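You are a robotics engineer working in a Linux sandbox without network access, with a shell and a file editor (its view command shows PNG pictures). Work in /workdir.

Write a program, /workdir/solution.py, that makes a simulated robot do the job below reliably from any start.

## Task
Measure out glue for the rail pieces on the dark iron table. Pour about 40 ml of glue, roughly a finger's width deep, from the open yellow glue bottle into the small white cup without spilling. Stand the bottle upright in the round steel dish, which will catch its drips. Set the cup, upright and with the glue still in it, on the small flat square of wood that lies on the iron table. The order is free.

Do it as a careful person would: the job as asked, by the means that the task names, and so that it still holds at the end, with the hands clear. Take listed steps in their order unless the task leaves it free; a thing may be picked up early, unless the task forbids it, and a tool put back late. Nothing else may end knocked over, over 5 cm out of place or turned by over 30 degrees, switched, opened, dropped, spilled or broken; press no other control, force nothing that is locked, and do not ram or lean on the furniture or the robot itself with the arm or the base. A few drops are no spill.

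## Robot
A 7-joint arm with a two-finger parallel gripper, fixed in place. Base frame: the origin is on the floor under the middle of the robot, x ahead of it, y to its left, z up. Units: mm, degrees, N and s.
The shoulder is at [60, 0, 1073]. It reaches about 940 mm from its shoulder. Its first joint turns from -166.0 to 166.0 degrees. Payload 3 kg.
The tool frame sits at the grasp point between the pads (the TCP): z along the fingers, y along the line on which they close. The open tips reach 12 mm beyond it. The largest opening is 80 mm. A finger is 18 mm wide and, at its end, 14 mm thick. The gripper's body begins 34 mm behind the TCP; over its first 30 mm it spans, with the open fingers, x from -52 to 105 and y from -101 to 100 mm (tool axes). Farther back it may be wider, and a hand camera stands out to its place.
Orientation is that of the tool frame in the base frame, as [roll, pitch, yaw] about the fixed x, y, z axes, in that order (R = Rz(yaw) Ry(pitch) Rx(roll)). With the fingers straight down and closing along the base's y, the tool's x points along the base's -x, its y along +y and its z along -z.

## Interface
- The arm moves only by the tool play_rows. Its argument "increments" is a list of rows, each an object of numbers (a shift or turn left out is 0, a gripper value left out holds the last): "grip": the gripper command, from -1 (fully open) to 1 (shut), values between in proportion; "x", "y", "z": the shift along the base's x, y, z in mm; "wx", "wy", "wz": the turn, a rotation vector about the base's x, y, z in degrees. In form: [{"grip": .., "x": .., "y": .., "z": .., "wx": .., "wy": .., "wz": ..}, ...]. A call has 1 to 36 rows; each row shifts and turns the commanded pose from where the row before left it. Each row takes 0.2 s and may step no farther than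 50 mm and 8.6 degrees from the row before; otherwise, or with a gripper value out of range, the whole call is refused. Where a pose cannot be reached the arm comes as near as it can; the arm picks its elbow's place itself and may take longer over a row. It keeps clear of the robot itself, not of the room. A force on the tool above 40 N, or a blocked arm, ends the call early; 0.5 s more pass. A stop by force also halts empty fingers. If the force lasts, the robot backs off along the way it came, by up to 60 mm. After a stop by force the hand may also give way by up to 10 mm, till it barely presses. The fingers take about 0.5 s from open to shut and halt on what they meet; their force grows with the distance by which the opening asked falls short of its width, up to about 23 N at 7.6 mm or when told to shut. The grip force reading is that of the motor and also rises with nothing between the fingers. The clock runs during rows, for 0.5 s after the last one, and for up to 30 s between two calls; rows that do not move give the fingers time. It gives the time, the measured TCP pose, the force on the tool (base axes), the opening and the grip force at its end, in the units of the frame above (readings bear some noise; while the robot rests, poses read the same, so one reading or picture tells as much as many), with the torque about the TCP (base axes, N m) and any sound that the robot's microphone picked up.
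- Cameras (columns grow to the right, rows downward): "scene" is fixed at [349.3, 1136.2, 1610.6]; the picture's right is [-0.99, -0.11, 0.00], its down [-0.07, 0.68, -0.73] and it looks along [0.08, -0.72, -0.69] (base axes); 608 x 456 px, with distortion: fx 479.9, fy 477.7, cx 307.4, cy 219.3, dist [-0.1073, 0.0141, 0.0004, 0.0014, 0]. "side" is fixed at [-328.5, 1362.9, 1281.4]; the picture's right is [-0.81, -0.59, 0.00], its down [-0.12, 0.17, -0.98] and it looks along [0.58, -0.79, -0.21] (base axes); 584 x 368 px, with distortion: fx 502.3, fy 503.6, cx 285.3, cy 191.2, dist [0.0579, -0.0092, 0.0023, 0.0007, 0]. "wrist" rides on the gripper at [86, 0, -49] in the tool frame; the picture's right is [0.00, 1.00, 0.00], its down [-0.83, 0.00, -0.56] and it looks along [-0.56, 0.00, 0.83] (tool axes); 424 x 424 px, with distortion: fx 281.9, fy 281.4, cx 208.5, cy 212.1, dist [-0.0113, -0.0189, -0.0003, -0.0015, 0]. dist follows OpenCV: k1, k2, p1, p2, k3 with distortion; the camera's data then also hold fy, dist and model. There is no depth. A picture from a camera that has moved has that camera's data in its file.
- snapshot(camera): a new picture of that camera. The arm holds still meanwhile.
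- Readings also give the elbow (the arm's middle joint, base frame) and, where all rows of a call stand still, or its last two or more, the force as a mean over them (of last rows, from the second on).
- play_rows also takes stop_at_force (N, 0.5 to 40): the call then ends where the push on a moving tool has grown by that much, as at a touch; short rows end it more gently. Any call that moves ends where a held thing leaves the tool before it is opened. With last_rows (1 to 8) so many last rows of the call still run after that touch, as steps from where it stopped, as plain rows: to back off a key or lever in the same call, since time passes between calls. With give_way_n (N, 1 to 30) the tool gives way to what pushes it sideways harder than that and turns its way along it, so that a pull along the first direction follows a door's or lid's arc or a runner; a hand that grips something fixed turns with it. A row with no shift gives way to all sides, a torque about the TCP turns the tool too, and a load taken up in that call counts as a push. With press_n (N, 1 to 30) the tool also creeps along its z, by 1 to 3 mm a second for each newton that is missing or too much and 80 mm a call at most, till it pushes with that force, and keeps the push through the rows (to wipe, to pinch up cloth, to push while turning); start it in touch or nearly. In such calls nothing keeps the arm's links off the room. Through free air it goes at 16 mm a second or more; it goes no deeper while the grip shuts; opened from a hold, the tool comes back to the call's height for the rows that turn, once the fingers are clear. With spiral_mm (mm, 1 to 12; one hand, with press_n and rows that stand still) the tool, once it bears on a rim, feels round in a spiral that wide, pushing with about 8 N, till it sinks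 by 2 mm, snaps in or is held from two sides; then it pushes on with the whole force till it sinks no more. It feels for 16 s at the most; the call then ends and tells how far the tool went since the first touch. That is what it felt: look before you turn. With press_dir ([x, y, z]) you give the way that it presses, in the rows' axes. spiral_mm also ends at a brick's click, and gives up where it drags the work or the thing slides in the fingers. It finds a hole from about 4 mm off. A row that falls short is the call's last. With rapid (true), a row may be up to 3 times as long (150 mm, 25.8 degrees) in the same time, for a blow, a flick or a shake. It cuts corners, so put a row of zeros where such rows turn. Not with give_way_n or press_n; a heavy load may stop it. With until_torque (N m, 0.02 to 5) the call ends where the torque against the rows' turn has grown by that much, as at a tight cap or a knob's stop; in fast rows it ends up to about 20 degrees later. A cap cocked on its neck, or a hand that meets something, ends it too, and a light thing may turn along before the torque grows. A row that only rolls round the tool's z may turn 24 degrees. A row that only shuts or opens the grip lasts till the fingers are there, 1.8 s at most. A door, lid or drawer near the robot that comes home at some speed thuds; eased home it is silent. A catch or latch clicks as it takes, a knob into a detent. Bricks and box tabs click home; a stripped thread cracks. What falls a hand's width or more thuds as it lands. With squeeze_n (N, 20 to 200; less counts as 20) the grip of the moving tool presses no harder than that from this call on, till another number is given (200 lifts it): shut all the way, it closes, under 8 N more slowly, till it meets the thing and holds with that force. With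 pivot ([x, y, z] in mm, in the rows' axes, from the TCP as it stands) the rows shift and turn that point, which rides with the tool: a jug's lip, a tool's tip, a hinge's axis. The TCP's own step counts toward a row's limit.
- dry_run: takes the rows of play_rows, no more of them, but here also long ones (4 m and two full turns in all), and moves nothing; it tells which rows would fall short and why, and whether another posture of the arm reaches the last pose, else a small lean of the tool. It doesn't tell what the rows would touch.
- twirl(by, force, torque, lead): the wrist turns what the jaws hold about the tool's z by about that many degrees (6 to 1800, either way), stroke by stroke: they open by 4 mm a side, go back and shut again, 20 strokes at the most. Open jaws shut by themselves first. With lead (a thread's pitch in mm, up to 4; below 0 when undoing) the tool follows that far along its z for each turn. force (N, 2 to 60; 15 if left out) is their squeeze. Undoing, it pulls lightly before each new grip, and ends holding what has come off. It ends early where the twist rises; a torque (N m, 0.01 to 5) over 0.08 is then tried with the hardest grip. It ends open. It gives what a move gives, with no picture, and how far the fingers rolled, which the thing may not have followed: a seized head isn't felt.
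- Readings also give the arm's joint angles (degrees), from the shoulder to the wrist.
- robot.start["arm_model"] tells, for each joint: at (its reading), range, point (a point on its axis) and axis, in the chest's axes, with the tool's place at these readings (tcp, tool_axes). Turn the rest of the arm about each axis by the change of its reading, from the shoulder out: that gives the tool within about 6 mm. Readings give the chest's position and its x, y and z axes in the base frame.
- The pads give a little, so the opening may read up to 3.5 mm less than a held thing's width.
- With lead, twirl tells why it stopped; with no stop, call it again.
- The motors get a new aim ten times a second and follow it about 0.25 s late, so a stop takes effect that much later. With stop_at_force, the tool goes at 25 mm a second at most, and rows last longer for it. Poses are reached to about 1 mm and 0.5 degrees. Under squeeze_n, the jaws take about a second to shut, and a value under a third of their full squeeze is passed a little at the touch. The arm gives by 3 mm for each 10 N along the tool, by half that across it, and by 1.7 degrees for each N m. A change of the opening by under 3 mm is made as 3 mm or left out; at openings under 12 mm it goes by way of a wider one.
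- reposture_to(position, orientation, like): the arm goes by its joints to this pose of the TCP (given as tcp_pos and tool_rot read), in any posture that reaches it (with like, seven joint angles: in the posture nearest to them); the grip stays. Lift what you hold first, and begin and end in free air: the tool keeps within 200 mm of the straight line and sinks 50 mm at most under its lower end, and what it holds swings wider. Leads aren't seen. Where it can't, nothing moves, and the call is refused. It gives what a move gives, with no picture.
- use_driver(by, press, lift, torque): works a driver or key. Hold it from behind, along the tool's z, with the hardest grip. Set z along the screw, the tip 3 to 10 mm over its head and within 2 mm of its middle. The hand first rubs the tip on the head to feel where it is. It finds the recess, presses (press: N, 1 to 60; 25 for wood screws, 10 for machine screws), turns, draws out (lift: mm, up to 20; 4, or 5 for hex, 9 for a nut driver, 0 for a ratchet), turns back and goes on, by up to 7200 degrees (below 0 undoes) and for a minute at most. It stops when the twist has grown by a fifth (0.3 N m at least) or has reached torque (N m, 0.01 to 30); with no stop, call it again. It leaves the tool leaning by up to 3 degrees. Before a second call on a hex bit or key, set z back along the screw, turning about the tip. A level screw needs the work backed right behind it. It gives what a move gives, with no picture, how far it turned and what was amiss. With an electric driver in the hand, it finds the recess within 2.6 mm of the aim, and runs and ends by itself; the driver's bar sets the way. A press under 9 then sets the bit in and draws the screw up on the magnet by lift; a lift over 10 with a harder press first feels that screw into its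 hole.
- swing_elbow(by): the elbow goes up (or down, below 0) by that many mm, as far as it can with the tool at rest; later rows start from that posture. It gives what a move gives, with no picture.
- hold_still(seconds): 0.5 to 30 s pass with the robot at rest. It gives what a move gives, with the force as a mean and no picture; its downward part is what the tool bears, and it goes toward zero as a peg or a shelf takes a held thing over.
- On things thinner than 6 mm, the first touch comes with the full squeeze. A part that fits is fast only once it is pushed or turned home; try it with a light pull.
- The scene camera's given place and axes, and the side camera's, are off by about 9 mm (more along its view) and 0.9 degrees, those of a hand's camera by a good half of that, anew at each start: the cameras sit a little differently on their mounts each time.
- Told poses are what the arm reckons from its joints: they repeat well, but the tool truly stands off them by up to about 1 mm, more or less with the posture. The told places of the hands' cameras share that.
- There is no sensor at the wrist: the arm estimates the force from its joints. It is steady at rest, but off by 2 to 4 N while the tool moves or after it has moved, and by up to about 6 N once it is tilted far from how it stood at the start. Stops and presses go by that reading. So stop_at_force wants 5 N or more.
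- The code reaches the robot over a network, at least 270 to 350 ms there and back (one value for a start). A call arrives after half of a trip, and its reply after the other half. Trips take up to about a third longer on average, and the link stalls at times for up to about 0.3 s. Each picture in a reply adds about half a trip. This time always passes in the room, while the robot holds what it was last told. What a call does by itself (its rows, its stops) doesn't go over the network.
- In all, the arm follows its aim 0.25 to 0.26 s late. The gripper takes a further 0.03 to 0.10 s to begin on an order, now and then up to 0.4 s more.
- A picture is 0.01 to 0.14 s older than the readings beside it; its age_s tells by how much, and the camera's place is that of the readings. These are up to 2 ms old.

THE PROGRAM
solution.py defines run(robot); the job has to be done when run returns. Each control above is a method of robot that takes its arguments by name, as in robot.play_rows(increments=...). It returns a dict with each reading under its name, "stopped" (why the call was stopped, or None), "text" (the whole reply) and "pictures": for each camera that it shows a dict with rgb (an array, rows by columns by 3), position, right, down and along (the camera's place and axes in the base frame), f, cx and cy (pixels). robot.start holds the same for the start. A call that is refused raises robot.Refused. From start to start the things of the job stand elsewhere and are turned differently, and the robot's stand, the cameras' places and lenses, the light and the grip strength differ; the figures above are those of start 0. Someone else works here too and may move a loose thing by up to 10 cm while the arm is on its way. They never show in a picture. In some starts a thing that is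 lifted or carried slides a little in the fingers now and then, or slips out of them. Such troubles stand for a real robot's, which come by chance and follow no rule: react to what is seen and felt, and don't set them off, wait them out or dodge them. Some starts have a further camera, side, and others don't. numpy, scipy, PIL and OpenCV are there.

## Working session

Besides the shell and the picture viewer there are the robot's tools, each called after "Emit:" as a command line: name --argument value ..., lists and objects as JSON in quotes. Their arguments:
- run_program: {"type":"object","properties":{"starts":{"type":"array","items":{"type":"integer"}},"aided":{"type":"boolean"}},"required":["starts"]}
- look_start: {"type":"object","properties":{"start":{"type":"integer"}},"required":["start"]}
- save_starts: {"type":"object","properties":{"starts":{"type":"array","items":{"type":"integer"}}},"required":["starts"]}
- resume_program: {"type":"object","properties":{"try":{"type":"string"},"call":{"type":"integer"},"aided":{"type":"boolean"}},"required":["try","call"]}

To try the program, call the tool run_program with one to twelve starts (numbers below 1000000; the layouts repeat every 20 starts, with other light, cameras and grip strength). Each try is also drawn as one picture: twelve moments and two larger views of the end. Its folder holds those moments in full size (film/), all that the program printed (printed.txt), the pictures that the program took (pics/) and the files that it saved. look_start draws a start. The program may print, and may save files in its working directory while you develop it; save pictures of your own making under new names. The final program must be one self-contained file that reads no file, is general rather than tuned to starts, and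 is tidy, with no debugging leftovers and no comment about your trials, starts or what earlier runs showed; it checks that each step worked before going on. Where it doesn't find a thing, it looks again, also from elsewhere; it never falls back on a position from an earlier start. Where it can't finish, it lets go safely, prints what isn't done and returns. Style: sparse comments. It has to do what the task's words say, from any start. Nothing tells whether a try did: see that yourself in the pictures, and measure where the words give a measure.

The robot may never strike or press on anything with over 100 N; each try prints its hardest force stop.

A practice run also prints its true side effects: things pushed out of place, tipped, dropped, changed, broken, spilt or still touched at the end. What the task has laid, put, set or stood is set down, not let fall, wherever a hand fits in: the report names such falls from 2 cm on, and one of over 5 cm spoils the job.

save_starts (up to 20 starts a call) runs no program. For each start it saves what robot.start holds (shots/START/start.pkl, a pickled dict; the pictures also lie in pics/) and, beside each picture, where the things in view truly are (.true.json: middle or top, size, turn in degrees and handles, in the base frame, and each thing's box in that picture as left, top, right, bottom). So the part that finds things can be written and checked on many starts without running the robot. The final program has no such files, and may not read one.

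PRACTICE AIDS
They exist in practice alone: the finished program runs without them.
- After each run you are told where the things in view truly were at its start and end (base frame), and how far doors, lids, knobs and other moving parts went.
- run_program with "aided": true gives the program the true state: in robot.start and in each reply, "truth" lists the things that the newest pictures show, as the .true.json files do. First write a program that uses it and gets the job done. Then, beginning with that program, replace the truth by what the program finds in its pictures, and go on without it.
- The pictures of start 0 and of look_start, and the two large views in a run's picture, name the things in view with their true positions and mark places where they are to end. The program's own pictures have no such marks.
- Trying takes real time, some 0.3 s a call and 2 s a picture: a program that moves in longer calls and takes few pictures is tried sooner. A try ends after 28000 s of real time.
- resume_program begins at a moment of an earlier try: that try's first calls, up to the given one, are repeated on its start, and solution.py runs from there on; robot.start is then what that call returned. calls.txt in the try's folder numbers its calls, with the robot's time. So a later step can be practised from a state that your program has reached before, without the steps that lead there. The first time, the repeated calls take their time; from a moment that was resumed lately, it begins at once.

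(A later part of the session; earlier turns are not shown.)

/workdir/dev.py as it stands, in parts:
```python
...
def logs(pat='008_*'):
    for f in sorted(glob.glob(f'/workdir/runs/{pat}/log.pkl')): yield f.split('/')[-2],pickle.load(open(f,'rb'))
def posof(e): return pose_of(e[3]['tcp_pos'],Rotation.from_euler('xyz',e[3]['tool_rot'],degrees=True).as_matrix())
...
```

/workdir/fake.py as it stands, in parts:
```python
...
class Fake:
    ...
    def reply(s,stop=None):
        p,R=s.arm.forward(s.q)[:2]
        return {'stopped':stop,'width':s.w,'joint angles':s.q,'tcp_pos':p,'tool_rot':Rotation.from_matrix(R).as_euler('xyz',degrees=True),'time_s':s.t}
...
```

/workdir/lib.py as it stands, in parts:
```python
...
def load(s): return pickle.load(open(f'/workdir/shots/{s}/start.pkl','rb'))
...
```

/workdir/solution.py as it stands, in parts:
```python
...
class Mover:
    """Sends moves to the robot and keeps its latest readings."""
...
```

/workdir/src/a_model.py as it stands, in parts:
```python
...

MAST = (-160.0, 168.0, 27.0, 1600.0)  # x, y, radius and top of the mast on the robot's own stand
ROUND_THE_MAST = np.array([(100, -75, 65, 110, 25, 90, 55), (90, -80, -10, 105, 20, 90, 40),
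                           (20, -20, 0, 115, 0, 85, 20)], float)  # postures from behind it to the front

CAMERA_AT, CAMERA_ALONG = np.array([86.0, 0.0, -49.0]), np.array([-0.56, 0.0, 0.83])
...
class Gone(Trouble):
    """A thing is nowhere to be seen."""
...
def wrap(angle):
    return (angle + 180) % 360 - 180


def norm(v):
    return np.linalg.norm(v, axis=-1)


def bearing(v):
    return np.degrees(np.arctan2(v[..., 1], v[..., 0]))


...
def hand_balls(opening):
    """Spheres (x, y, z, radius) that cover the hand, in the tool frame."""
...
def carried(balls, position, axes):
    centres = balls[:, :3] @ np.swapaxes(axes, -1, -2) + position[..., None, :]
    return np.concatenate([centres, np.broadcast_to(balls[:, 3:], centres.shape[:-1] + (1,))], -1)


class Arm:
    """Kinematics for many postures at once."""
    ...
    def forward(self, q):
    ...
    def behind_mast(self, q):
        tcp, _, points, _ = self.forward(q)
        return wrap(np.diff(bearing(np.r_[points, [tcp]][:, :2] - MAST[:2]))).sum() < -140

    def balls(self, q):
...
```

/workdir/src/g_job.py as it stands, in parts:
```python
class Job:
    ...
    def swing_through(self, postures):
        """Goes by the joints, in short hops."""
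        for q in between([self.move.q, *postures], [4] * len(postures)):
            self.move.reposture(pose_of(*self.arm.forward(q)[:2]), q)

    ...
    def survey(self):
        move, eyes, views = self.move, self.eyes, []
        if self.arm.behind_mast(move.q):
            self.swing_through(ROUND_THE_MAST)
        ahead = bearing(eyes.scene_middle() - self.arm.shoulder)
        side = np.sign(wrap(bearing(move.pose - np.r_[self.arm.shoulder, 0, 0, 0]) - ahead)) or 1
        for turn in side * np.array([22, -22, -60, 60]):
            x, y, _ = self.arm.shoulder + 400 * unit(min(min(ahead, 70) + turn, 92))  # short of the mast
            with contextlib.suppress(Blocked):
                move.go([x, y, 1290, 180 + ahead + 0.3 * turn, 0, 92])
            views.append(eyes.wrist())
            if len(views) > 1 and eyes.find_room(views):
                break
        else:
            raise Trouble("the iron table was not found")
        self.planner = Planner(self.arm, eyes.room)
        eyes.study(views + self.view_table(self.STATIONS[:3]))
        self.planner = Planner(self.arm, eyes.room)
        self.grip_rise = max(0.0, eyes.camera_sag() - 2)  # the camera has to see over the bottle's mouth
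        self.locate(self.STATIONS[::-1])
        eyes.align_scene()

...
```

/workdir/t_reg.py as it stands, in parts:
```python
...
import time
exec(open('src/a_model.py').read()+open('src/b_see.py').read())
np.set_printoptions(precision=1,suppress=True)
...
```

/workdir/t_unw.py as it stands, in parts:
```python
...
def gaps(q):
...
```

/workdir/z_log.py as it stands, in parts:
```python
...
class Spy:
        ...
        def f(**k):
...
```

Emit:
run_program --starts '[816,976,1216,1016,916,812]' --aided true

```text
start 816: the program ran to its end; ended at 225 s after 155 calls; force stops 0; side effects: none; picture: runs/042_start816/film.png
truly, at the start (base frame, mm): glue bottle middle [322.0, 783.0, 944.0], turned -111.0 degrees; glue cup middle [212.0, 651.0, 886.0], turned -83.0 degrees; steel parts dish middle [-11.0, 697.0, 881.0], turned 131.0 degrees; rail offcut middle [89.0, 540.0, 870.0], turned 37.0 degrees
truly, at the end (base frame, mm): glue bottle middle [-11.0, 696.0, 958.0], turned -29.0 degrees; glue cup middle [87.0, 543.0, 906.0], turned -69.0 degrees; steel parts dish middle [-11.0, 697.0, 881.0], turned 131.0 degrees; rail offcut middle [89.0, 540.0, 870.0], turned 37.0 degrees; fence middle [348.0, 640.0, 891.0], slid to 0.0 (shut -920.0, open 570.0); red nozzle cover middle [387.0, 561.0, 907.0], turned 135.0 degrees; nozzle cap middle [387.0, 561.0, 886.0], turned 135.0 degrees; oil jar lid middle [120.0, 849.0, 865.0], turned 135.0 degrees; fence lock lever middle [-6.0, 285.0, 777.0], turned to -0.0 degrees (shut 0.0, open 75.0); jar of finishing oil middle [180.0, 923.0, 903.0], turned 135.0 degrees; upper right bar clamp pull pin middle [325.0, 910.0, 934.0], slid to -0.0 (shut 0.0, open 7.0); upper right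 bar clamp tail stop middle [331.0, 917.0, 986.0], slid to 0.0 (shut -337.0, open 180.0); oil brush middle [103.0, 951.0, 868.0], turned -137.0 degrees
truly, parts that move: upper right bar clamp tail stop slides from -337 (shut) to 180 (open) mm: 0 at the start, 0 to 0 on the way, 0 at the end; fence slides from -920 (shut) to 570 (open) mm: 0 at the start, 0 to 0 on the way, 0 at the end; upper right bar clamp pull pin slides from 0 (shut) to 7 (open) mm: -0 at the start, -0 to -0 on the way, -0 at the end; middle bar clamp pull pin slides from 0 (shut) to 7 (open) mm: -0 at the start, -0 to -0 on the way, -0 at the end; fence lock lever turns from 0 (shut) to 75 (open) degrees: -0 at the start, -0 to -0 on the way, -0 at the end; middle bar clamp tail stop slides from -337 (shut) to 180 (open) mm: 0 at the start, 0 to 0 on the way, 0 at the end
Done, with about 43 ml in the cup.

start 976: the program ran to its end; ended at 323 s after 212 calls; force stops 0; side effects: none; picture: runs/042_start976/film.png
truly, at the start (base frame, mm): glue bottle middle [322.0, 783.0, 944.0], turned -111.0 degrees; glue cup middle [212.0, 651.0, 886.0], turned -83.0 degrees; steel parts dish middle [-11.0, 697.0, 881.0], turned 131.0 degrees; rail offcut middle [89.0, 540.0, 870.0], turned 37.0 degrees
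truly, at the end (base frame, mm): glue bottle middle [-5.0, 696.0, 958.0], turned -51.0 degrees; glue cup middle [90.0, 541.0, 906.0], turned -82.0 degrees; steel parts dish middle [-11.0, 697.0, 881.0], turned 131.0 degrees; rail offcut middle [89.0, 540.0, 870.0], turned 38.0 degrees; red nozzle cover middle [387.0, 561.0, 907.0], turned 135.0 degrees; fence middle [348.0, 640.0, 891.0], slid to 0.0 (shut -920.0, open 570.0); oil jar lid middle [120.0, 849.0, 865.0], turned 135.0 degrees; fence lock lever middle [-6.0, 285.0, 777.0], turned to -0.0 degrees (shut 0.0, open 75.0); jar of finishing oil middle [180.0, 923.0, 903.0], turned 135.0 degrees; upper right bar clamp pull pin middle [325.0, 910.0, 934.0], slid to -0.0 (shut 0.0, open 7.0); upper right bar clamp tail stop middle [331.0, 917.0, 986.0], slid to 0.0 (shut -337.0, open 180.0)
truly, parts that move: upper right bar clamp tail stop slides from -337 (shut) to 180 (open) mm: 0 at the start, 0 to 0 on the way, 0 at the end; fence slides from -920 (shut) to 570 (open) mm: 0 at the start, 0 to 0 on the way, 0 at the end; upper right bar clamp pull pin slides from 0 (shut) to 7 (open) mm: -0 at the start, -0 to -0 on the way, -0 at the end; middle bar clamp pull pin slides from 0 (shut) to 7 (open) mm: -0 at the start, -0 to -0 on the way, -0 at the end; fence lock lever turns from 0 (shut) to 75 (open) degrees: -0 at the start, -0 to -0 on the way, -0 at the end; middle bar clamp tail stop slides from -337 (shut) to 180 (open) mm: 0 at the start, 0 to 0 on the way, 0 at the end
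Trying again: a move was stopped: stopped in row 7: the held thing left the tool; the commanded pose
Done, with about 44 ml in the cup.

start 1216: the program ran to its end; ended at 223 s after 151 calls; force stops 0; side effects: none; picture: runs/042_start1216/film.png
truly, at the start (base frame, mm): glue bottle middle [322.0, 783.0, 944.0], turned -111.0 degrees; glue cup middle [212.0, 651.0, 886.0], turned -83.0 degrees; steel parts dish middle [-11.0, 697.0, 881.0], turned 131.0 degrees; rail offcut middle [89.0, 540.0, 870.0], turned 37.0 degrees
truly, at the end (base frame, mm): glue bottle middle [-7.0, 697.0, 958.0], turned -29.0 degrees; glue cup middle [83.0, 541.0, 906.0], turned -79.0 degrees; steel parts dish middle [-11.0, 697.0, 881.0], turned 131.0 degrees; rail offcut middle [89.0, 540.0, 870.0], turned 38.0 degrees; fence middle [348.0, 640.0, 891.0], slid to 0.0 (shut -920.0, open 570.0); red nozzle cover middle [387.0, 561.0, 907.0], turned 135.0 degrees; nozzle cap middle [387.0, 561.0, 886.0], turned 135.0 degrees; oil jar lid middle [120.0, 849.0, 865.0], turned 135.0 degrees; fence lock lever middle [-6.0, 285.0, 777.0], turned to -0.0 degrees (shut 0.0, open 75.0); jar of finishing oil middle [180.0, 923.0, 903.0], turned 135.0 degrees; upper right bar clamp pull pin middle [325.0, 910.0, 934.0], slid to -0.0 (shut 0.0, open 7.0); upper right bar clamp tail stop middle [331.0, 917.0, 986.0], slid to 0.0 (shut -337.0, open 180.0); oil brush middle [103.0, 951.0, 868.0], turned -137.0 degrees
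truly, parts that move: upper right bar clamp tail stop slides from -337 (shut) to 180 (open) mm: 0 at the start, 0 to 0 on the way, 0 at the end; fence slides from -920 (shut) to 570 (open) mm: 0 at the start, 0 to 0 on the way, 0 at the end; upper right bar clamp pull pin slides from 0 (shut) to 7 (open) mm: -0 at the start, -0 to -0 on the way, -0 at the end; middle bar clamp pull pin slides from 0 (shut) to 7 (open) mm: -0 at the start, -0 to -0 on the way, -0 at the end; fence lock lever turns from 0 (shut) to 75 (open) degrees: -0 at the start, -0 to -0 on the way, -0 at the end; middle bar clamp tail stop slides from -337 (shut) to 180 (open) mm: 0 at the start, 0 to 0 on the way, 0 at the end
Done, with about 45 ml in the cup.

start 1016: the program ran to its end; ended at 5 s after 4 calls; force stops 0; side effects: none; picture: runs/042_start1016/film.png
truly, at the start (base frame, mm): glue bottle middle [322.0, 783.0, 944.0], turned -111.0 degrees; glue cup middle [212.0, 651.0, 886.0], turned -83.0 degrees; steel parts dish middle [-11.0, 697.0, 881.0], turned 131.0 degrees; rail offcut middle [89.0, 540.0, 870.0], turned 37.0 degrees
truly, at the end (base frame, mm): glue bottle middle [322.0, 783.0, 944.0], turned -111.0 degrees; glue cup middle [212.0, 651.0, 886.0], turned -83.0 degrees; steel parts dish middle [-11.0, 697.0, 881.0], turned 131.0 degrees; rail offcut middle [89.0, 540.0, 870.0], turned 37.0 degrees
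Giving up: could not find the bottle or the cup or the dish or the wood.
Not done: the cup is not on the wood; the cup holds 0 ml of glue; the bottle is not in the dish.

start 916: the program ran to its end; ended at 190 s after 151 calls; force stops 0; side effects: none; picture: runs/042_start916/film.png
truly, at the start (base frame, mm): glue bottle middle [322.0, 783.0, 944.0], turned -111.0 degrees; glue cup middle [212.0, 651.0, 886.0], turned -83.0 degrees; steel parts dish middle [-11.0, 697.0, 881.0], turned 131.0 degrees; rail offcut middle [89.0, 540.0, 870.0], turned 38.0 degrees
truly, at the end (base frame, mm): glue bottle middle [-16.0, 698.0, 958.0], turned -90.0 degrees; glue cup middle [86.0, 542.0, 906.0], turned -79.0 degrees; steel parts dish middle [-11.0, 697.0, 881.0], turned 131.0 degrees; rail offcut middle [89.0, 540.0, 870.0], turned 37.0 degrees; red nozzle cover middle [387.0, 561.0, 907.0], turned 135.0 degrees; fence middle [348.0, 640.0, 891.0], slid to 0.0 (shut -920.0, open 570.0); oil jar lid middle [120.0, 849.0, 865.0], turned 135.0 degrees; fence lock lever middle [-6.0, 285.0, 777.0], turned to -0.0 degrees (shut 0.0, open 75.0); jar of finishing oil middle [180.0, 923.0, 903.0], turned 135.0 degrees; upper right bar clamp pull pin middle [325.0, 910.0, 934.0], slid to -0.0 (shut 0.0, open 7.0); upper right bar clamp tail stop middle [331.0, 917.0, 986.0], slid to 0.0 (shut -337.0, open 180.0)
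truly, parts that move: upper right bar clamp tail stop slides from -337 (shut) to 180 (open) mm: 0 at the start, 0 to 0 on the way, 0 at the end; fence slides from -920 (shut) to 570 (open) mm: 0 at the start, 0 to 0 on the way, 0 at the end; upper right bar clamp pull pin slides from 0 (shut) to 7 (open) mm: -0 at the start, -0 to -0 on the way, -0 at the end; middle bar clamp pull pin slides from 0 (shut) to 7 (open) mm: -0 at the start, -0 to -0 on the way, -0 at the end; fence lock lever turns from 0 (shut) to 75 (open) degrees: -0 at the start, -0 to -0 on the way, -0 at the end; middle bar clamp tail stop slides from -337 (shut) to 180 (open) mm: 0 at the start, 0 to 0 on the way, 0 at the end
Done, with about 46 ml in the cup.

start 812: the program ran to its end; ended at 326 s after 233 calls; force stops 0; side effects: none; picture: runs/042_start812/film.png
truly, at the start (base frame, mm): glue bottle middle [572.0, 414.0, 944.0], turned 16.0 degrees; glue cup middle [687.0, 419.0, 886.0], turned -107.0 degrees; steel parts dish middle [434.0, 580.0, 881.0], turned 117.0 degrees; rail offcut middle [447.0, 385.0, 870.0], turned -5.0 degrees; red nozzle cover middle [670.0, 173.0, 907.0], turned 90.0 degrees; fence middle [699.0, 256.0, 891.0], slid to 0.0 (shut -920.0, open 570.0); nozzle cap middle [670.0, 173.0, 886.0], turned 90.0 degrees
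truly, at the end (base frame, mm): glue bottle middle [435.0, 581.0, 958.0], turned 16.0 degrees; glue cup middle [449.0, 385.0, 906.0], turned -145.0 degrees; steel parts dish middle [434.0, 580.0, 881.0], turned 117.0 degrees; rail offcut middle [447.0, 385.0, 870.0], turned -5.0 degrees; fence middle [699.0, 256.0, 891.0], slid to 0.0 (shut -920.0, open 570.0); red nozzle cover middle [670.0, 173.0, 907.0], turned 90.0 degrees; nozzle cap middle [670.0, 173.0, 886.0], turned 90.0 degrees; oil jar lid middle [685.0, 565.0, 865.0], turned 90.0 degrees; jar of finishing oil middle [780.0, 575.0, 903.0], turned 90.0 degrees; fence lock lever middle [197.0, 256.0, 777.0], turned to -0.0 degrees (shut 0.0, open 75.0); upper right bar clamp pull pin middle [873.0, 464.0, 934.0], slid to -0.0 (shut 0.0, open 7.0); upper right bar clamp tail stop middle [882.0, 464.0, 986.0], slid to 0.0 (shut -337.0, open 180.0); oil brush middle [745.0, 650.0, 868.0], turned 178.0 degrees; wax sponge middle [600.0, 730.0, 876.0]
truly, parts that move: fence slides from -920 (shut) to 570 (open) mm: 0 at the start, 0 to 0 on the way, 0 at the end; upper right bar clamp tail stop slides from -337 (shut) to 180 (open) mm: 0 at the start, 0 to 0 on the way, 0 at the end; upper right bar clamp pull pin slides from 0 (shut) to 7 (open) mm: -0 at the start, -0 to -0 on the way, -0 at the end; middle bar clamp pull pin slides from 0 (shut) to 7 (open) mm: -0 at the start, -0 to -0 on the way, -0 at the end; middle bar clamp tail stop slides from -337 (shut) to 180 (open) mm: 0 at the start, 0 to 0 on the way, 0 at the end; fence lock lever turns from 0 (shut) to 75 (open) degrees: -0 at the start, -0 to -0 on the way, -0 at the end
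Trying again: there is no clear way for the cup to the wood.
Trying again: a move was stopped: stopped in row 6: the held thing left the tool; the commanded pose
Done, with about 38 ml in the cup.
```

```bash
cd /workdir; cat runs/042_start1016/out.txt runs/042_start1016/calls.txt; python - <<'EOF'
from dev import *
for n,L in logs('042_start1016'):
    for e in L:
        s=pickle.load(open('shots/1016/start.pkl','rb'));A=Arm(s);q=np.array(e[3]['joint angles']);b=A.balls(q)
        print(e[0],posof(e),q,[ (k,v) for k,v in e[3].items() if k.startswith('out')],e[5]['room'],(norm(b[:,:2]-MAST[:2])-b[:,3]-27).round())
EOF
cat t_unw.py | head -20 >/dev/null; cat > t_unw2.py <<'EOF'
from t_unw import *
for k in (1016,916,1276,716,1156,956):
    s=pickle.load(open(f'shots/{k}/start.pkl','rb'));q=np.array(s['joint angles'],float)
    m,sf,low,t,P=gaps(np.linspace(q,ROUND_THE_MAST[-1],9));print(k,round(bearing(t[0]-(60,0,0))),m.round(),low.min().round())
EOF
python t_unw2.py
```

```text
   seek 2  False
Giving up: could not find the bottle or the cup or the dish or the wood.
4.4 leave [ -86.  362. 1249. -144.    0.   91.] 80.0 0.1
Not done: the cup is not on the wood; the cup holds 0 ml of glue; the bottle is not in the dish.
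1 2.9 s play_rows
2 3.2 s snapshot
3 4.4 s play_rows
4 4.8 s snapshot
survey [ -85.6  362.4 1248.9 -143.7    0.2   90.8] [ 37.3 -53.4  44.6 119.   34.6 101.6  39.8] [('out of reach, approached as far as the arm can', "row 7 (row 7: the arm would meet the robot's body; short by 14.0 mm and 7.0 degrees)")] None [168. 122.  64.   3. -14.   9.  46.  38.  46.  85. 131. 131. 131. 132.]
survey [ -85.8  362.3 1248.9 -143.8    0.2   90.9] [ 37.3 -53.5  44.7 119.   34.6 101.6  39.9] [('out of reach, approached as far as the arm can', "row 1 (row 1: the arm would meet the robot's body; short by 12.0 mm and 2.0 degrees)")] None [168. 123.  64.   3. -13.  10.  46.  37.  45.  85. 130. 130. 131. 131.]
1016 122 [-11. -42. -27. -36.  -9.  40.  47.  59.  75.] 115.0
916 107 [-32. -35. -23.  14.  49.  55.  61.  68.  75.] 127.0
1276 92 [-9. -4. 18. 45. 58. 61. 65. 70. 75.] 83.0
716 88 [ 0. 28. 55. 61. 65. 69. 72. 74. 75.] 116.0
1156 89 [ 8. 35. 56. 62. 67. 71. 74. 75. 75.] 102.0
956 87 [24. 28. 41. 60. 73. 71. 71. 72. 75.] 38.0
```

```bash
cd /workdir; python - <<'EOF'
def sub(f,*pairs):
    s=open(f).read()
    for a,b in pairs:
        assert s.count(a)==1,(f,a,s.count(a)); s=s.replace(a,b)
    open(f,'w').write(s)
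sub('src/a_model.py',("MAST = (-160.0, 168.0, 27.0, 1600.0)  # x, y, radius and top of the mast on the robot's own stand",
"MAST = (-160.0, 168.0, 0.0, 1600.0)  # the axis of the mast on the robot's own stand, as a cylinder"))
sub('src/g_job.py',('''        if self.arm.behind_mast(move.q):
            self.swing_through(ROUND_THE_MAST)
''','''        if wrap(bearing(move.pose[:3] - self.arm.shoulder)) > 85:
            with contextlib.suppress(Blocked):
                self.swing_through(ROUND_THE_MAST[0 if self.arm.behind_mast(move.q) else -1:])
'''))
s=open('src/g_job.py').read().replace("if wrap(bearing(move.pose[:3] - self.arm.shoulder)) > 85:","if bearing(move.pose[:3] - self.arm.shoulder) > 85:").replace("bearing(move.pose - np.r_[self.arm.shoulder, 0, 0, 0])","bearing(move.pose[:3] - self.arm.shoulder)");open('src/g_job.py','w').write(s)
EOF
cat src/*.py > solution.py; cat >> solution.py <<'EOF'


_call = Mover.call
def call(self, control, **k):
    np.set_printoptions(precision=0, suppress=True, linewidth=200)
    try:
        r = _call(self, control, **k)
    except Trouble as t:
        print(t); raise
    if any(n.startswith("out of") for n in r): print(control, r["time_s"], self.pose, self.q, [v for n, v in r.items() if n.startswith("out of")])
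    return r
Mover.call = call
def take(self, name):
    print({n: p.round() for n, p in self.eyes.at.items()}, self.move.reply["time_s"])
    raise Gone("test over")
Job.take = take
EOF
```

```text
(no output)
```

Emit:
run_program --starts '[1016,916,1276,716,956,1116,1256]' --aided true

```text
start 1016: the program ran to its end; ended at 17 s after 7 calls; force stops 0; side effects: none; picture: runs/043_start1016/film.png
truly, at the start (base frame, mm): glue bottle middle [322.0, 783.0, 944.0], turned -111.0 degrees; glue cup middle [212.0, 651.0, 886.0], turned -83.0 degrees; steel parts dish middle [-11.0, 697.0, 881.0], turned 131.0 degrees; rail offcut middle [89.0, 540.0, 870.0], turned 37.0 degrees
truly, at the end (base frame, mm): glue bottle middle [322.0, 783.0, 944.0], turned -111.0 degrees; glue cup middle [212.0, 651.0, 886.0], turned -83.0 degrees; steel parts dish middle [-11.0, 697.0, 881.0], turned 131.0 degrees; rail offcut middle [89.0, 540.0, 870.0], turned 37.0 degrees
a move was refused: it found no way there; nothing moved
play_rows 3.2 [ -86.  363. 1248. -144.   -0.   91.] [ 37. -54.  44. 119.  35. 101.  40.] ["row 7 (row 7: the arm would meet the robot's body; short by 14.0 mm and 7.0 degrees)"]
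play_rows 4.8 [ -86.  363. 1248. -144.   -0.   91.] [ 37. -54.  44. 119.  35. 101.  40.] ["row 1 (row 1: the arm would meet the robot's body; short by 12.0 mm and 2.0 degrees)"]
Giving up: could not find the bottle or the cup or the dish or the wood.
Not done: the cup is not on the wood; the cup holds 0 ml of glue; the bottle is not in the dish.

start 916: the program ran to its end; ended at 38 s after 16 calls; force stops 0; side effects: none; picture: runs/043_start916/film.png
truly, at the start (base frame, mm): glue bottle middle [322.0, 783.0, 944.0], turned -111.0 degrees; glue cup middle [212.0, 651.0, 886.0], turned -83.0 degrees; steel parts dish middle [-11.0, 697.0, 881.0], turned 131.0 degrees; rail offcut middle [89.0, 540.0, 870.0], turned 38.0 degrees
truly, at the end (base frame, mm): glue bottle middle [322.0, 783.0, 944.0], turned -111.0 degrees; glue cup middle [212.0, 651.0, 886.0], turned -83.0 degrees; steel parts dish middle [-11.0, 697.0, 881.0], turned 131.0 degrees; rail offcut middle [89.0, 540.0, 870.0], turned 38.0 degrees; red nozzle cover middle [387.0, 561.0, 907.0], turned 135.0 degrees; fence middle [348.0, 640.0, 891.0], slid to 0.0 (shut -920.0, open 570.0); nozzle cap middle [387.0, 561.0, 886.0], turned 135.0 degrees; middle bar clamp pull pin middle [616.0, 619.0, 964.0], slid to -0.0 (shut 0.0, open 7.0); upper right bar clamp tail stop middle [331.0, 917.0, 986.0], slid to 0.0 (shut -337.0, open 180.0)
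truly, parts that move: fence slides from -920 (shut) to 570 (open) mm: 0 at the start, 0 to 0 on the way, 0 at the end; upper right bar clamp tail stop slides from -337 (shut) to 180 (open) mm: 0 at the start, 0 to 0 on the way, 0 at the end; upper right bar clamp pull pin slides from 0 (shut) to 7 (open) mm: -0 at the start, -0 to -0 on the way, -0 at the end; middle bar clamp pull pin slides from 0 (shut) to 7 (open) mm: -0 at the start, -0 to -0 on the way, -0 at the end
{'bottle': array([322., 785., 860.]), 'cup': array([212., 653., 860.]), 'dish': array([-11., 698., 860.]), 'wood': array([ 88., 542., 860.]), 'jar': array([178., 921., 860.])} 31.9
Giving up: test over.
Not done: the cup is not on the wood; the cup holds 0 ml of glue; the bottle is not in the dish.

start 1276: the program ran to its end; ended at 39 s after 16 calls; force stops 0; side effects: none; picture: runs/043_start1276/film.png
truly, at the start (base frame, mm): glue bottle middle [322.0, 783.0, 944.0], turned -111.0 degrees; glue cup middle [212.0, 651.0, 886.0], turned -83.0 degrees; steel parts dish middle [-11.0, 697.0, 881.0], turned 131.0 degrees; rail offcut middle [89.0, 540.0, 870.0], turned 38.0 degrees; fence lock lever middle [-6.0, 285.0, 777.0], turned to -0.0 degrees (shut 0.0, open 75.0)
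truly, at the end (base frame, mm): glue bottle middle [322.0, 783.0, 944.0], turned -111.0 degrees; glue cup middle [212.0, 651.0, 886.0], turned -83.0 degrees; steel parts dish middle [-11.0, 697.0, 881.0], turned 131.0 degrees; rail offcut middle [89.0, 540.0, 870.0], turned 38.0 degrees; red nozzle cover middle [387.0, 561.0, 907.0], turned 135.0 degrees; fence middle [348.0, 640.0, 891.0], slid to 0.0 (shut -920.0, open 570.0); nozzle cap middle [387.0, 561.0, 886.0], turned 135.0 degrees; upper right bar clamp tail stop middle [331.0, 917.0, 986.0], slid to 0.0 (shut -337.0, open 180.0); middle bar clamp pull pin middle [616.0, 619.0, 964.0], slid to -0.0 (shut 0.0, open 7.0)
truly, parts that move: fence lock lever turns from 0 (shut) to 75 (open) degrees: -0 at the start, -0 to -0 on the way, -0 at the end; fence slides from -920 (shut) to 570 (open) mm: 0 at the start, 0 to 0 on the way, 0 at the end; upper right bar clamp tail stop slides from -337 (shut) to 180 (open) mm: 0 at the start, 0 to 0 on the way, 0 at the end; upper right bar clamp pull pin slides from 0 (shut) to 7 (open) mm: -0 at the start, -0 to -0 on the way, -0 at the end; middle bar clamp pull pin slides from 0 (shut) to 7 (open) mm: -0 at the start, -0 to -0 on the way, -0 at the end
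{'bottle': array([322., 783., 860.]), 'cup': array([212., 652., 860.]), 'dish': array([-10., 697., 860.]), 'wood': array([ 89., 541., 860.]), 'jar': array([181., 921., 860.])} 31.9
Giving up: test over.
Not done: the cup is not on the wood; the cup holds 0 ml of glue; the bottle is not in the dish.

start 716: the program ran to its end; ended at 41 s after 16 calls; force stops 0; side effects: none; picture: runs/043_start716/film.png
truly, at the start (base frame, mm): glue bottle middle [322.0, 783.0, 944.0], turned -111.0 degrees; glue cup middle [212.0, 651.0, 886.0], turned -83.0 degrees; steel parts dish middle [-11.0, 697.0, 881.0], turned 131.0 degrees; rail offcut middle [89.0, 540.0, 870.0], turned 37.0 degrees; red nozzle cover middle [387.0, 561.0, 907.0], turned 135.0 degrees
truly, at the end (base frame, mm): glue bottle middle [322.0, 783.0, 944.0], turned -111.0 degrees; glue cup middle [212.0, 651.0, 886.0], turned -83.0 degrees; steel parts dish middle [-11.0, 697.0, 881.0], turned 131.0 degrees; rail offcut middle [89.0, 540.0, 870.0], turned 37.0 degrees; red nozzle cover middle [387.0, 561.0, 907.0], turned 135.0 degrees; fence middle [348.0, 640.0, 891.0], slid to 0.0 (shut -920.0, open 570.0); nozzle cap middle [387.0, 561.0, 886.0], turned 135.0 degrees; middle bar clamp pull pin middle [616.0, 619.0, 964.0], slid to -0.0 (shut 0.0, open 7.0); upper right bar clamp tail stop middle [331.0, 917.0, 986.0], slid to 0.0 (shut -337.0, open 180.0)
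truly, parts that move: fence slides from -920 (shut) to 570 (open) mm: 0 at the start, 0 to 0 on the way, 0 at the end; upper right bar clamp tail stop slides from -337 (shut) to 180 (open) mm: 0 at the start, 0 to 0 on the way, 0 at the end; upper right bar clamp pull pin slides from 0 (shut) to 7 (open) mm: -0 at the start, -0 to -0 on the way, -0 at the end; middle bar clamp pull pin slides from 0 (shut) to 7 (open) mm: -0 at the start, -0 to -0 on the way, -0 at the end
{'bottle': array([322., 783., 860.]), 'cup': array([210., 650., 860.]), 'dish': array([-12., 696., 860.]), 'wood': array([ 87., 540., 860.]), 'jar': array([179., 918., 860.])} 34.2
Giving up: test over.
Not done: the cup is not on the wood; the cup holds 0 ml of glue; the bottle is not in the dish.

start 956: the program ran to its end; ended at 40 s after 16 calls; force stops 0; side effects: none; picture: runs/043_start956/film.png
truly, at the start (base frame, mm): glue bottle middle [322.0, 783.0, 944.0], turned -111.0 degrees; glue cup middle [212.0, 651.0, 886.0], turned -83.0 degrees; steel parts dish middle [-11.0, 697.0, 881.0], turned 131.0 degrees; rail offcut middle [89.0, 540.0, 870.0], turned 38.0 degrees; fence lock lever middle [-6.0, 285.0, 777.0], turned to -0.0 degrees (shut 0.0, open 75.0); red nozzle cover middle [387.0, 561.0, 907.0], turned 135.0 degrees; nozzle cap middle [387.0, 561.0, 886.0], turned 135.0 degrees
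truly, at the end (base frame, mm): glue bottle middle [322.0, 783.0, 944.0], turned -111.0 degrees; glue cup middle [212.0, 651.0, 886.0], turned -83.0 degrees; steel parts dish middle [-11.0, 697.0, 881.0], turned 131.0 degrees; rail offcut middle [89.0, 540.0, 870.0], turned 38.0 degrees; red nozzle cover middle [387.0, 561.0, 907.0], turned 135.0 degrees; fence middle [348.0, 640.0, 891.0], slid to 0.0 (shut -920.0, open 570.0); nozzle cap middle [387.0, 561.0, 886.0], turned 135.0 degrees; middle bar clamp pull pin middle [616.0, 619.0, 964.0], slid to -0.0 (shut 0.0, open 7.0); upper right bar clamp tail stop middle [331.0, 917.0, 986.0], slid to 0.0 (shut -337.0, open 180.0)
truly, parts that move: fence lock lever turns from 0 (shut) to 75 (open) degrees: -0 at the start, -0 to -0 on the way, -0 at the end; fence slides from -920 (shut) to 570 (open) mm: 0 at the start, 0 to 0 on the way, 0 at the end; upper right bar clamp tail stop slides from -337 (shut) to 180 (open) mm: 0 at the start, 0 to 0 on the way, 0 at the end; upper right bar clamp pull pin slides from 0 (shut) to 7 (open) mm: -0 at the start, -0 to -0 on the way, -0 at the end; middle bar clamp pull pin slides from 0 (shut) to 7 (open) mm: -0 at the start, -0 to -0 on the way, -0 at the end
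{'bottle': array([322., 782., 860.]), 'cup': array([211., 650., 860.]), 'dish': array([-11., 695., 860.]), 'wood': array([ 88., 540., 860.]), 'jar': array([179., 917., 860.])} 33.0
Giving up: test over.
Not done: the cup is not on the wood; the cup holds 0 ml of glue; the bottle is not in the dish.

start 1116: the program ran to its end; ended at 32 s after 12 calls; force stops 0; side effects: none; picture: runs/043_start1116/film.png
truly, at the start (base frame, mm): glue bottle middle [322.0, 783.0, 944.0], turned -111.0 degrees; glue cup middle [212.0, 651.0, 886.0], turned -83.0 degrees; steel parts dish middle [-11.0, 697.0, 881.0], turned 131.0 degrees; rail offcut middle [89.0, 540.0, 870.0], turned 37.0 degrees; red nozzle cover middle [387.0, 561.0, 907.0], turned 135.0 degrees; nozzle cap middle [387.0, 561.0, 886.0], turned 135.0 degrees; fence middle [348.0, 640.0, 891.0], slid to 0.0 (shut -920.0, open 570.0)
truly, at the end (base frame, mm): glue bottle middle [322.0, 783.0, 944.0], turned -111.0 degrees; glue cup middle [212.0, 651.0, 886.0], turned -83.0 degrees; steel parts dish middle [-11.0, 697.0, 881.0], turned 131.0 degrees; rail offcut middle [89.0, 540.0, 870.0], turned 37.0 degrees; red nozzle cover middle [387.0, 561.0, 907.0], turned 135.0 degrees; fence middle [348.0, 640.0, 891.0], slid to 0.0 (shut -920.0, open 570.0); nozzle cap middle [387.0, 561.0, 886.0], turned 135.0 degrees; middle bar clamp pull pin middle [616.0, 619.0, 964.0], slid to -0.0 (shut 0.0, open 7.0); upper right bar clamp tail stop middle [331.0, 917.0, 986.0], slid to 0.0 (shut -337.0, open 180.0)
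truly, parts that move: fence slides from -920 (shut) to 570 (open) mm: 0 at the start, 0 to 0 on the way, 0 at the end; upper right bar clamp tail stop slides from -337 (shut) to 180 (open) mm: 0 at the start, 0 to 0 on the way, 0 at the end; upper right bar clamp pull pin slides from 0 (shut) to 7 (open) mm: -0 at the start, -0 to -0 on the way, -0 at the end; middle bar clamp pull pin slides from 0 (shut) to 7 (open) mm: -0 at the start, -0 to -0 on the way, -0 at the end
{'bottle': array([323., 785., 860.]), 'cup': array([211., 652., 860.]), 'dish': array([-11., 696., 860.]), 'wood': array([ 88., 541., 860.]), 'jar': array([178., 919., 860.])} 24.7
Giving up: test over.
Not done: the cup is not on the wood; the cup holds 0 ml of glue; the bottle is not in the dish.

start 1256: the program ran to its end; ended at 32 s after 12 calls; force stops 0; side effects: none; picture: runs/043_start1256/film.png
truly, at the start (base frame, mm): glue bottle middle [322.0, 783.0, 944.0], turned -111.0 degrees; glue cup middle [212.0, 651.0, 886.0], turned -83.0 degrees; steel parts dish middle [-11.0, 697.0, 881.0], turned 131.0 degrees; rail offcut middle [89.0, 540.0, 870.0], turned 37.0 degrees; red nozzle cover middle [387.0, 561.0, 907.0], turned 135.0 degrees; nozzle cap middle [387.0, 561.0, 886.0], turned 135.0 degrees; fence middle [348.0, 640.0, 891.0], slid to 0.0 (shut -920.0, open 570.0)
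truly, at the end (base frame, mm): glue bottle middle [322.0, 783.0, 944.0], turned -111.0 degrees; glue cup middle [212.0, 651.0, 886.0], turned -83.0 degrees; steel parts dish middle [-11.0, 697.0, 881.0], turned 131.0 degrees; rail offcut middle [89.0, 540.0, 870.0], turned 37.0 degrees; red nozzle cover middle [387.0, 561.0, 907.0], turned 135.0 degrees; fence middle [348.0, 640.0, 891.0], slid to 0.0 (shut -920.0, open 570.0); nozzle cap middle [387.0, 561.0, 886.0], turned 135.0 degrees; middle bar clamp pull pin middle [616.0, 619.0, 964.0], slid to -0.0 (shut 0.0, open 7.0); upper right bar clamp tail stop middle [331.0, 917.0, 986.0], slid to 0.0 (shut -337.0, open 180.0); upper right bar clamp pull pin middle [325.0, 910.0, 934.0], slid to -0.0 (shut 0.0, open 7.0)
truly, parts that move: fence slides from -920 (shut) to 570 (open) mm: 0 at the start, 0 to 0 on the way, 0 at the end; upper right bar clamp tail stop slides from -337 (shut) to 180 (open) mm: 0 at the start, 0 to 0 on the way, 0 at the end; upper right bar clamp pull pin slides from 0 (shut) to 7 (open) mm: -0 at the start, -0 to -0 on the way, -0 at the end; middle bar clamp pull pin slides from 0 (shut) to 7 (open) mm: -0 at the start, -0 to -0 on the way, -0 at the end
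{'bottle': array([323., 785., 860.]), 'cup': array([211., 654., 860.]), 'dish': array([-10., 698., 860.]), 'wood': array([ 89., 543., 860.]), 'jar': array([178., 918., 860.])} 24.8
Giving up: test over.
Not done: the cup is not on the wood; the cup holds 0 ml of glue; the bottle is not in the dish.
```

```bash
cd /workdir; cat > t_unw3.py <<'EOF'
from t_unw import *
Q=np.array([pickle.load(open(f'shots/{k}/start.pkl','rb'))['joint angles'] for k in (816,976,1216,1016)]+[[37.3,-53.4,44.6,119,34.6,101.6,39.8]],float)
def mg(q):
    t,R,P,ax=A.forward(q);b=np.concatenate([carried(hand_balls(80),t,R),A.balls(q)],-2);d=norm(b[...,:2]-M)
    return (d-27-b[...,3]).min(-1),(np.hypot(np.maximum(d-110,0),np.maximum(1490-b[...,2],0))-b[...,3]).min(-1),t
def cost(x):
    a=np.linspace(Q,x,13);m,h,t=mg(a);m=np.minimum(m,h+10);d=(m[1:]-np.minimum(m[0],25)-np.linspace(1,12,12)[:,None]).min()
    m2,h2,t2=mg(np.linspace(x,ROUND_THE_MAST[0],25))
    return -3*min(d,0)-min(m2.min(),h2.min(),50)+np.abs(x-Q[0]).sum()/20+max(0,1180-min(t[-1,0,2],t2[:,2].min()))
if __name__=='__main__':
    print(A.balls(Q[3]).round())
    r=differential_evolution(cost,[(20,100),(-85,-20),(20,100),(60,140),(0,90),(60,140),(40,110)],maxiter=150,popsize=12,seed=1,polish=False)
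    x=(r.x/5).round()*5;print(r.fun,r.x,x)
    for q in Q: m,h,t=mg(np.linspace(q,x,9));print(m.round(),h.round(),t[-1].round())
    m,h,t=mg(np.linspace(x,ROUND_THE_MAST[0],9));print(m.round(),h.round(),t[:,2].round())
    for k in sorted(int(f.split('/')[1]) for f in glob.glob('shots/*/start.pkl')):
        q=np.array(pickle.load(open(f'shots/{k}/start.pkl','rb'))['joint angles'],float)
        if k%20==16: print(k,round(wrap(np.diff(bearing(np.r_[[A.shoulder],A.balls(q)[:,:3]][:,:2]-M))).sum()),end='; ')
EOF
export OMP_NUM_THREADS=1 OPENBLAS_NUM_THREADS=1; python t_unw3.py
```

```text
[[-119. -127. 1415.   65.]
 [-122.  -73. 1418.   58.]
 [-127.  -13. 1421.   58.]
 [-177.   53. 1425.   52.]
 [-211.  111. 1428.   42.]
 [-226.  180. 1432.   42.]
 [-224.  250. 1435.   56.]
 [-166.  254. 1435.   52.]
 [-124.  257. 1435.   52.]
 [-149.  299. 1435.   50.]
 [-152.  343. 1473.   48.]
 [-152.  343. 1435.   48.]
 [-152.  343. 1397.   48.]
 [-152.  343. 1367.   48.]]
-48.83911044420092 [ 37.4 -59.5  64.  109.4  45.1 101.2  86.8] [ 35. -60.  65. 110.  45. 100.  85.]
[29. 32. 36. 41. 47. 53. 60. 67. 75.] [15. 19. 24. 29. 36. 42. 50. 58. 67.] [-267.  367. 1172.]
[20. 26. 31. 38. 45. 52. 60. 67. 75.] [10. 15. 20. 26. 32. 40. 48. 57. 67.] [-267.  367. 1172.]
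[23. 26. 31. 37. 43. 50. 58. 67. 75.] [25. 27. 30. 34. 38. 44. 50. 58. 67.] [-267.  367. 1172.]
[-2.  7.  5.  7. 14. 26. 40. 57. 75.] [-1. -1.  3.  6. 12. 20. 31. 47. 67.] [-267.  367. 1172.]
[-14.   5.  23.  30.  33.  40.  50.  62.  75.] [-17. -12.  -6.   2.  11.  22.  35.  50.  67.] [-267.  367. 1172.]
[ 75.  82. 106. 129. 156. 187. 221. 258. 295.] [ 67.  72.  87. 112. 147. 187. 222. 253. 289.] [1172. 1174. 1176. 1180. 1185. 1190. 1197. 1204. 1211.]
16 60; 716 91; 816 -225; 916 109; 936 74; 956 79; 976 -216; 996 78; 1016 -235; 1036 47; 1056 69; 1076 47; 1096 64; 1116 80; 1136 55; 1156 94; 1176 48; 1196 47; 1216 -219; 1236 76; 1256 68; 1276 88; 
```

```bash
cd /workdir; python - <<'EOF'
def sub(f,*pairs):
    s=open(f).read()
    for a,b in pairs:
        assert s.count(a)==1,(f,a,s.count(a)); s=s.replace(a,b)
    open(f,'w').write(s)
sub('src/a_model.py',("""ROUND_THE_MAST = np.array([(100, -75, 65, 110, 25, 90, 55), (90, -80, -10, 105, 20, 90, 40),
                           (20, -20, 0, 115, 0, 85, 20)], float)  # postures from behind it to the front
""","""ROUND_THE_MAST = np.array([  # postures that lead from behind it to the front
    (35, -60, 65, 110, 45, 100, 85), (100, -75, 65, 110, 25, 90, 55),
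    (90, -80, -10, 105, 20, 90, 40), (20, -20, 0, 115, 0, 85, 20),
], float)
"""),
("""        tcp, _, points, _ = self.forward(q)
        return wrap(np.diff(bearing(np.r_[points, [tcp]][:, :2] - MAST[:2]))).sum() < -140
""","""        line = np.r_[[self.shoulder[:2]], self.balls(q)[:, :2]]
        return wrap(np.diff(bearing(line - MAST[:2]))).sum() < -90
"""))
EOF
sed -n '/^_call = Mover.call/,$p' solution.py > z_surv.py; (cat src/*.py; echo; echo; cat z_surv.py) > solution.py
```

```text
(no output)
```

Emit:
run_program --starts '[1016,976]' --aided true

```text
start 1016: the program ran to its end; ended at 65 s after 28 calls; force stops 0; side effects: none; picture: runs/044_start1016/film.png
truly, at the start (base frame, mm): glue bottle middle [322.0, 783.0, 944.0], turned -111.0 degrees; glue cup middle [212.0, 651.0, 886.0], turned -83.0 degrees; steel parts dish middle [-11.0, 697.0, 881.0], turned 131.0 degrees; rail offcut middle [89.0, 540.0, 870.0], turned 37.0 degrees
truly, at the end (base frame, mm): glue bottle middle [322.0, 783.0, 944.0], turned -111.0 degrees; glue cup middle [212.0, 651.0, 886.0], turned -83.0 degrees; steel parts dish middle [-11.0, 697.0, 881.0], turned 131.0 degrees; rail offcut middle [89.0, 540.0, 870.0], turned 37.0 degrees; red nozzle cover middle [387.0, 561.0, 907.0], turned 135.0 degrees; fence middle [348.0, 640.0, 891.0], slid to 0.0 (shut -920.0, open 570.0); nozzle cap middle [387.0, 561.0, 886.0], turned 135.0 degrees; middle bar clamp pull pin middle [616.0, 619.0, 964.0], slid to -0.0 (shut 0.0, open 7.0); upper right bar clamp tail stop middle [331.0, 917.0, 986.0], slid to 0.0 (shut -337.0, open 180.0)
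truly, parts that move: upper right bar clamp tail stop slides from -337 (shut) to 180 (open) mm: 0 at the start, 0 to 0 on the way, 0 at the end; fence slides from -920 (shut) to 570 (open) mm: 0 at the start, 0 to 0 on the way, 0 at the end; upper right bar clamp pull pin slides from 0 (shut) to 7 (open) mm: -0 at the start, -0 to -0 on the way, -0 at the end; middle bar clamp pull pin slides from 0 (shut) to 7 (open) mm: -0 at the start, -0 to -0 on the way, -0 at the end
{'bottle': array([321., 784., 860.]), 'cup': array([211., 653., 860.]), 'dish': array([-12., 698., 860.]), 'wood': array([ 88., 543., 860.]), 'jar': array([182., 926., 860.])} 58.9
Giving up: test over.
Not done: the cup is not on the wood; the cup holds 0 ml of glue; the bottle is not in the dish.

start 976: the program ran to its end; ended at 69 s after 28 calls; force stops 0; side effects: none; picture: runs/044_start976/film.png
truly, at the start (base frame, mm): glue bottle middle [322.0, 783.0, 944.0], turned -111.0 degrees; glue cup middle [212.0, 651.0, 886.0], turned -83.0 degrees; steel parts dish middle [-11.0, 697.0, 881.0], turned 131.0 degrees; rail offcut middle [89.0, 540.0, 870.0], turned 37.0 degrees
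truly, at the end (base frame, mm): glue bottle middle [322.0, 783.0, 944.0], turned -111.0 degrees; glue cup middle [212.0, 651.0, 886.0], turned -83.0 degrees; steel parts dish middle [-11.0, 697.0, 881.0], turned 131.0 degrees; rail offcut middle [89.0, 540.0, 870.0], turned 37.0 degrees; red nozzle cover middle [387.0, 561.0, 907.0], turned 135.0 degrees; fence middle [348.0, 640.0, 891.0], slid to 0.0 (shut -920.0, open 570.0); nozzle cap middle [387.0, 561.0, 886.0], turned 135.0 degrees; middle bar clamp pull pin middle [616.0, 619.0, 964.0], slid to -0.0 (shut 0.0, open 7.0); upper right bar clamp tail stop middle [331.0, 917.0, 986.0], slid to 0.0 (shut -337.0, open 180.0)
truly, parts that move: upper right bar clamp tail stop slides from -337 (shut) to 180 (open) mm: 0 at the start, 0 to 0 on the way, 0 at the end; fence slides from -920 (shut) to 570 (open) mm: 0 at the start, 0 to 0 on the way, 0 at the end; upper right bar clamp pull pin slides from 0 (shut) to 7 (open) mm: -0 at the start, -0 to -0 on the way, -0 at the end; middle bar clamp pull pin slides from 0 (shut) to 7 (open) mm: -0 at the start, -0 to -0 on the way, -0 at the end
{'bottle': array([322., 783., 860.]), 'cup': array([212., 652., 860.]), 'dish': array([-10., 698., 860.]), 'wood': array([ 89., 542., 860.]), 'jar': array([182., 924., 860.])} 61.8
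Giving up: test over.
Not done: the cup is not on the wood; the cup holds 0 ml of glue; the bottle is not in the dish.
```

Emit:
save_starts --starts '[2016,2036,2056,2076,2096,2116,2136,2156,2176,2196,2216,2236,2256,2276,2296,2316,2336,2356,2376,2396]'

```text
shots/2016: start.pkl, pics/000_scene.true.json, pics/000_wrist.true.json, pics/000_side.true.json
shots/2036: start.pkl, pics/000_scene.true.json, pics/000_wrist.true.json, pics/000_side.true.json
shots/2056: start.pkl, pics/000_scene.true.json, pics/000_wrist.true.json, pics/000_side.true.json
shots/2076: start.pkl, pics/000_scene.true.json, pics/000_wrist.true.json, pics/000_side.true.json
shots/2096: start.pkl, pics/000_scene.true.json, pics/000_wrist.true.json, pics/000_side.true.json
shots/2116: start.pkl, pics/000_scene.true.json, pics/000_wrist.true.json, pics/000_side.true.json
shots/2136: start.pkl, pics/000_scene.true.json, pics/000_wrist.true.json, pics/000_side.true.json
shots/2156: start.pkl, pics/000_scene.true.json, pics/000_wrist.true.json, pics/000_side.true.json
shots/2176: start.pkl, pics/000_scene.true.json, pics/000_wrist.true.json, pics/000_side.true.json
shots/2196: start.pkl, pics/000_scene.true.json, pics/000_wrist.true.json, pics/000_side.true.json
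shots/2216: start.pkl, pics/000_scene.true.json, pics/000_wrist.true.json, pics/000_side.true.json
shots/2236: start.pkl, pics/000_scene.true.json, pics/000_wrist.true.json, pics/000_side.true.json
shots/2256: start.pkl, pics/000_scene.true.json, pics/000_wrist.true.json, pics/000_side.true.json
shots/2276: start.pkl, pics/000_scene.true.json, pics/000_wrist.true.json, pics/000_side.true.json
shots/2296: start.pkl, pics/000_scene.true.json, pics/000_wrist.true.json, pics/000_side.true.json
shots/2316: start.pkl, pics/000_scene.true.json, pics/000_wrist.true.json, pics/000_side.true.json
shots/2336: start.pkl, pics/000_scene.true.json, pics/000_wrist.true.json, pics/000_side.true.json
shots/2356: start.pkl, pics/000_scene.true.json, pics/000_wrist.true.json, pics/000_side.true.json
shots/2376: start.pkl, pics/000_scene.true.json, pics/000_wrist.true.json, pics/000_side.true.json
shots/2396: start.pkl, pics/000_scene.true.json, pics/000_wrist.true.json, pics/000_side.true.json
```

Emit:
save_starts --starts '[2005,2025,2045,2065,2006,2026,2046,2066,2012,2032,2052,2072,2001,2021,2011,2031,2000,2020,2009,2029]'

```text
shots/2005: start.pkl, pics/000_scene.true.json, pics/000_wrist.true.json, pics/000_side.true.json
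shots/2025: start.pkl, pics/000_scene.true.json, pics/000_wrist.true.json, pics/000_side.true.json
shots/2045: start.pkl, pics/000_scene.true.json, pics/000_wrist.true.json, pics/000_side.true.json
shots/2065: start.pkl, pics/000_scene.true.json, pics/000_wrist.true.json, pics/000_side.true.json
shots/2006: start.pkl, pics/000_scene.true.json, pics/000_wrist.true.json, pics/000_side.true.json
shots/2026: start.pkl, pics/000_scene.true.json, pics/000_wrist.true.json, pics/000_side.true.json
shots/2046: start.pkl, pics/000_scene.true.json, pics/000_wrist.true.json, pics/000_side.true.json
shots/2066: start.pkl, pics/000_scene.true.json, pics/000_wrist.true.json, pics/000_side.true.json
shots/2012: start.pkl, pics/000_scene.true.json, pics/000_wrist.true.json, pics/000_side.true.json
shots/2032: start.pkl, pics/000_scene.true.json, pics/000_wrist.true.json, pics/000_side.true.json
shots/2052: start.pkl, pics/000_scene.true.json, pics/000_wrist.true.json, pics/000_side.true.json
shots/2072: start.pkl, pics/000_scene.true.json, pics/000_wrist.true.json, pics/000_side.true.json
shots/2001: start.pkl, pics/000_scene.true.json, pics/000_wrist.true.json, pics/000_side.true.json
shots/2021: start.pkl, pics/000_scene.true.json, pics/000_wrist.true.json, pics/000_side.true.json
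shots/2011: start.pkl, pics/000_scene.true.json, pics/000_wrist.true.json, pics/000_side.true.json
shots/2031: start.pkl, pics/000_scene.true.json, pics/000_wrist.true.json, pics/000_side.true.json
shots/2000: start.pkl, pics/000_scene.true.json, pics/000_wrist.true.json, pics/000_side.true.json
shots/2020: start.pkl, pics/000_scene.true.json, pics/000_wrist.true.json, pics/000_side.true.json
shots/2009: start.pkl, pics/000_scene.true.json, pics/000_wrist.true.json, pics/000_side.true.json
shots/2029: start.pkl, pics/000_scene.true.json, pics/000_wrist.true.json, pics/000_side.true.json
```

```bash
cd /workdir; cat > t_unw4.py <<'EOF'
from t_unw3 import *
for k in sorted(int(f.split('/')[1]) for f in glob.glob('shots/*/start.pkl')):
    s=pickle.load(open(f'shots/{k}/start.pkl','rb'));q=np.array(s['joint angles'],float);b=bearing(np.array(s['tcp_pos'])-A.shoulder)
    if k>=2000 and (b>80 or b<-60):
        bh=A.behind_mast(q);m,h,t=mg(np.linspace(q,ROUND_THE_MAST[0 if bh else -1],9))
        print(k,round(b),q.round(),bh,m.round(),h.round().min())
EOF
python t_unw4.py
```

```text
2020 87 [ 65. -20.  19. 127.   7.  72.  81.] False [ 79. 109. 138. 158. 162. 166. 169. 171. 173.] 34.0
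2046 89 [81. -3.  8. 97.  0. 85. 88.] False [122. 151. 168. 175. 180. 182. 182. 179. 173.] 44.0
2052 80 [ 77. -33.   3. 136.   2.  78.  79.] False [ 98. 123. 147. 167. 183. 177. 174. 172. 173.] 55.0
2056 105 [ 57. -20.  42. 123.  14.  73.  93.] False [-11.  32.  74. 115. 136. 146. 156. 165. 173.] 1.0
2096 82 [ 78.  -6.   4. 104.   0.  82.  82.] False [143. 168. 175. 180. 183. 184. 182. 179. 173.] 66.0
2116 104 [ 63. -27.  33. 124.  14.  79.  91.] False [-12.  33.  71. 110. 145. 151. 158. 165. 173.] 1.0
2136 96 [ 38. -22.  49. 109.  16.  86.  83.] False [ 16.  54.  92. 115. 126. 138. 150. 162. 173.] -21.0
2176 128 [ 43. -54.  55. 116.  42.  99.  91.] True [21. 25. 31. 37. 44. 51. 59. 67. 75.] 18.0
2196 114 [ 27. -60.  53. 119.  45. 102.  73.] True [ 9. 20. 32. 43. 55. 58. 62. 68. 75.] 33.0
2256 98 [ 61. -37.  26. 125.  15.  89.  82.] False [ -6.  34.  75. 107. 143. 153. 157. 164. 173.] -12.0
2276 102 [ 50. -12.  48. 115.  10.  74.  95.] False [ 26.  65. 103. 127. 138. 148. 158. 166. 173.] 0.0
2316 81 [ 75. -28.   5. 122.   2.  86.  79.] False [ 96. 126. 147. 169. 180. 176. 173. 172. 173.] 23.0
2336 110 [ 69. -16.  36. 117.  10.  76. 102.] False [-10.  33.  76. 118. 147. 154. 162. 168. 173.] -8.0
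2396 111 [ 85. -18.  23. 122.   7.  75. 105.] False [-17.  36.  79. 119. 158. 165. 169. 172. 173.] 6.0
```

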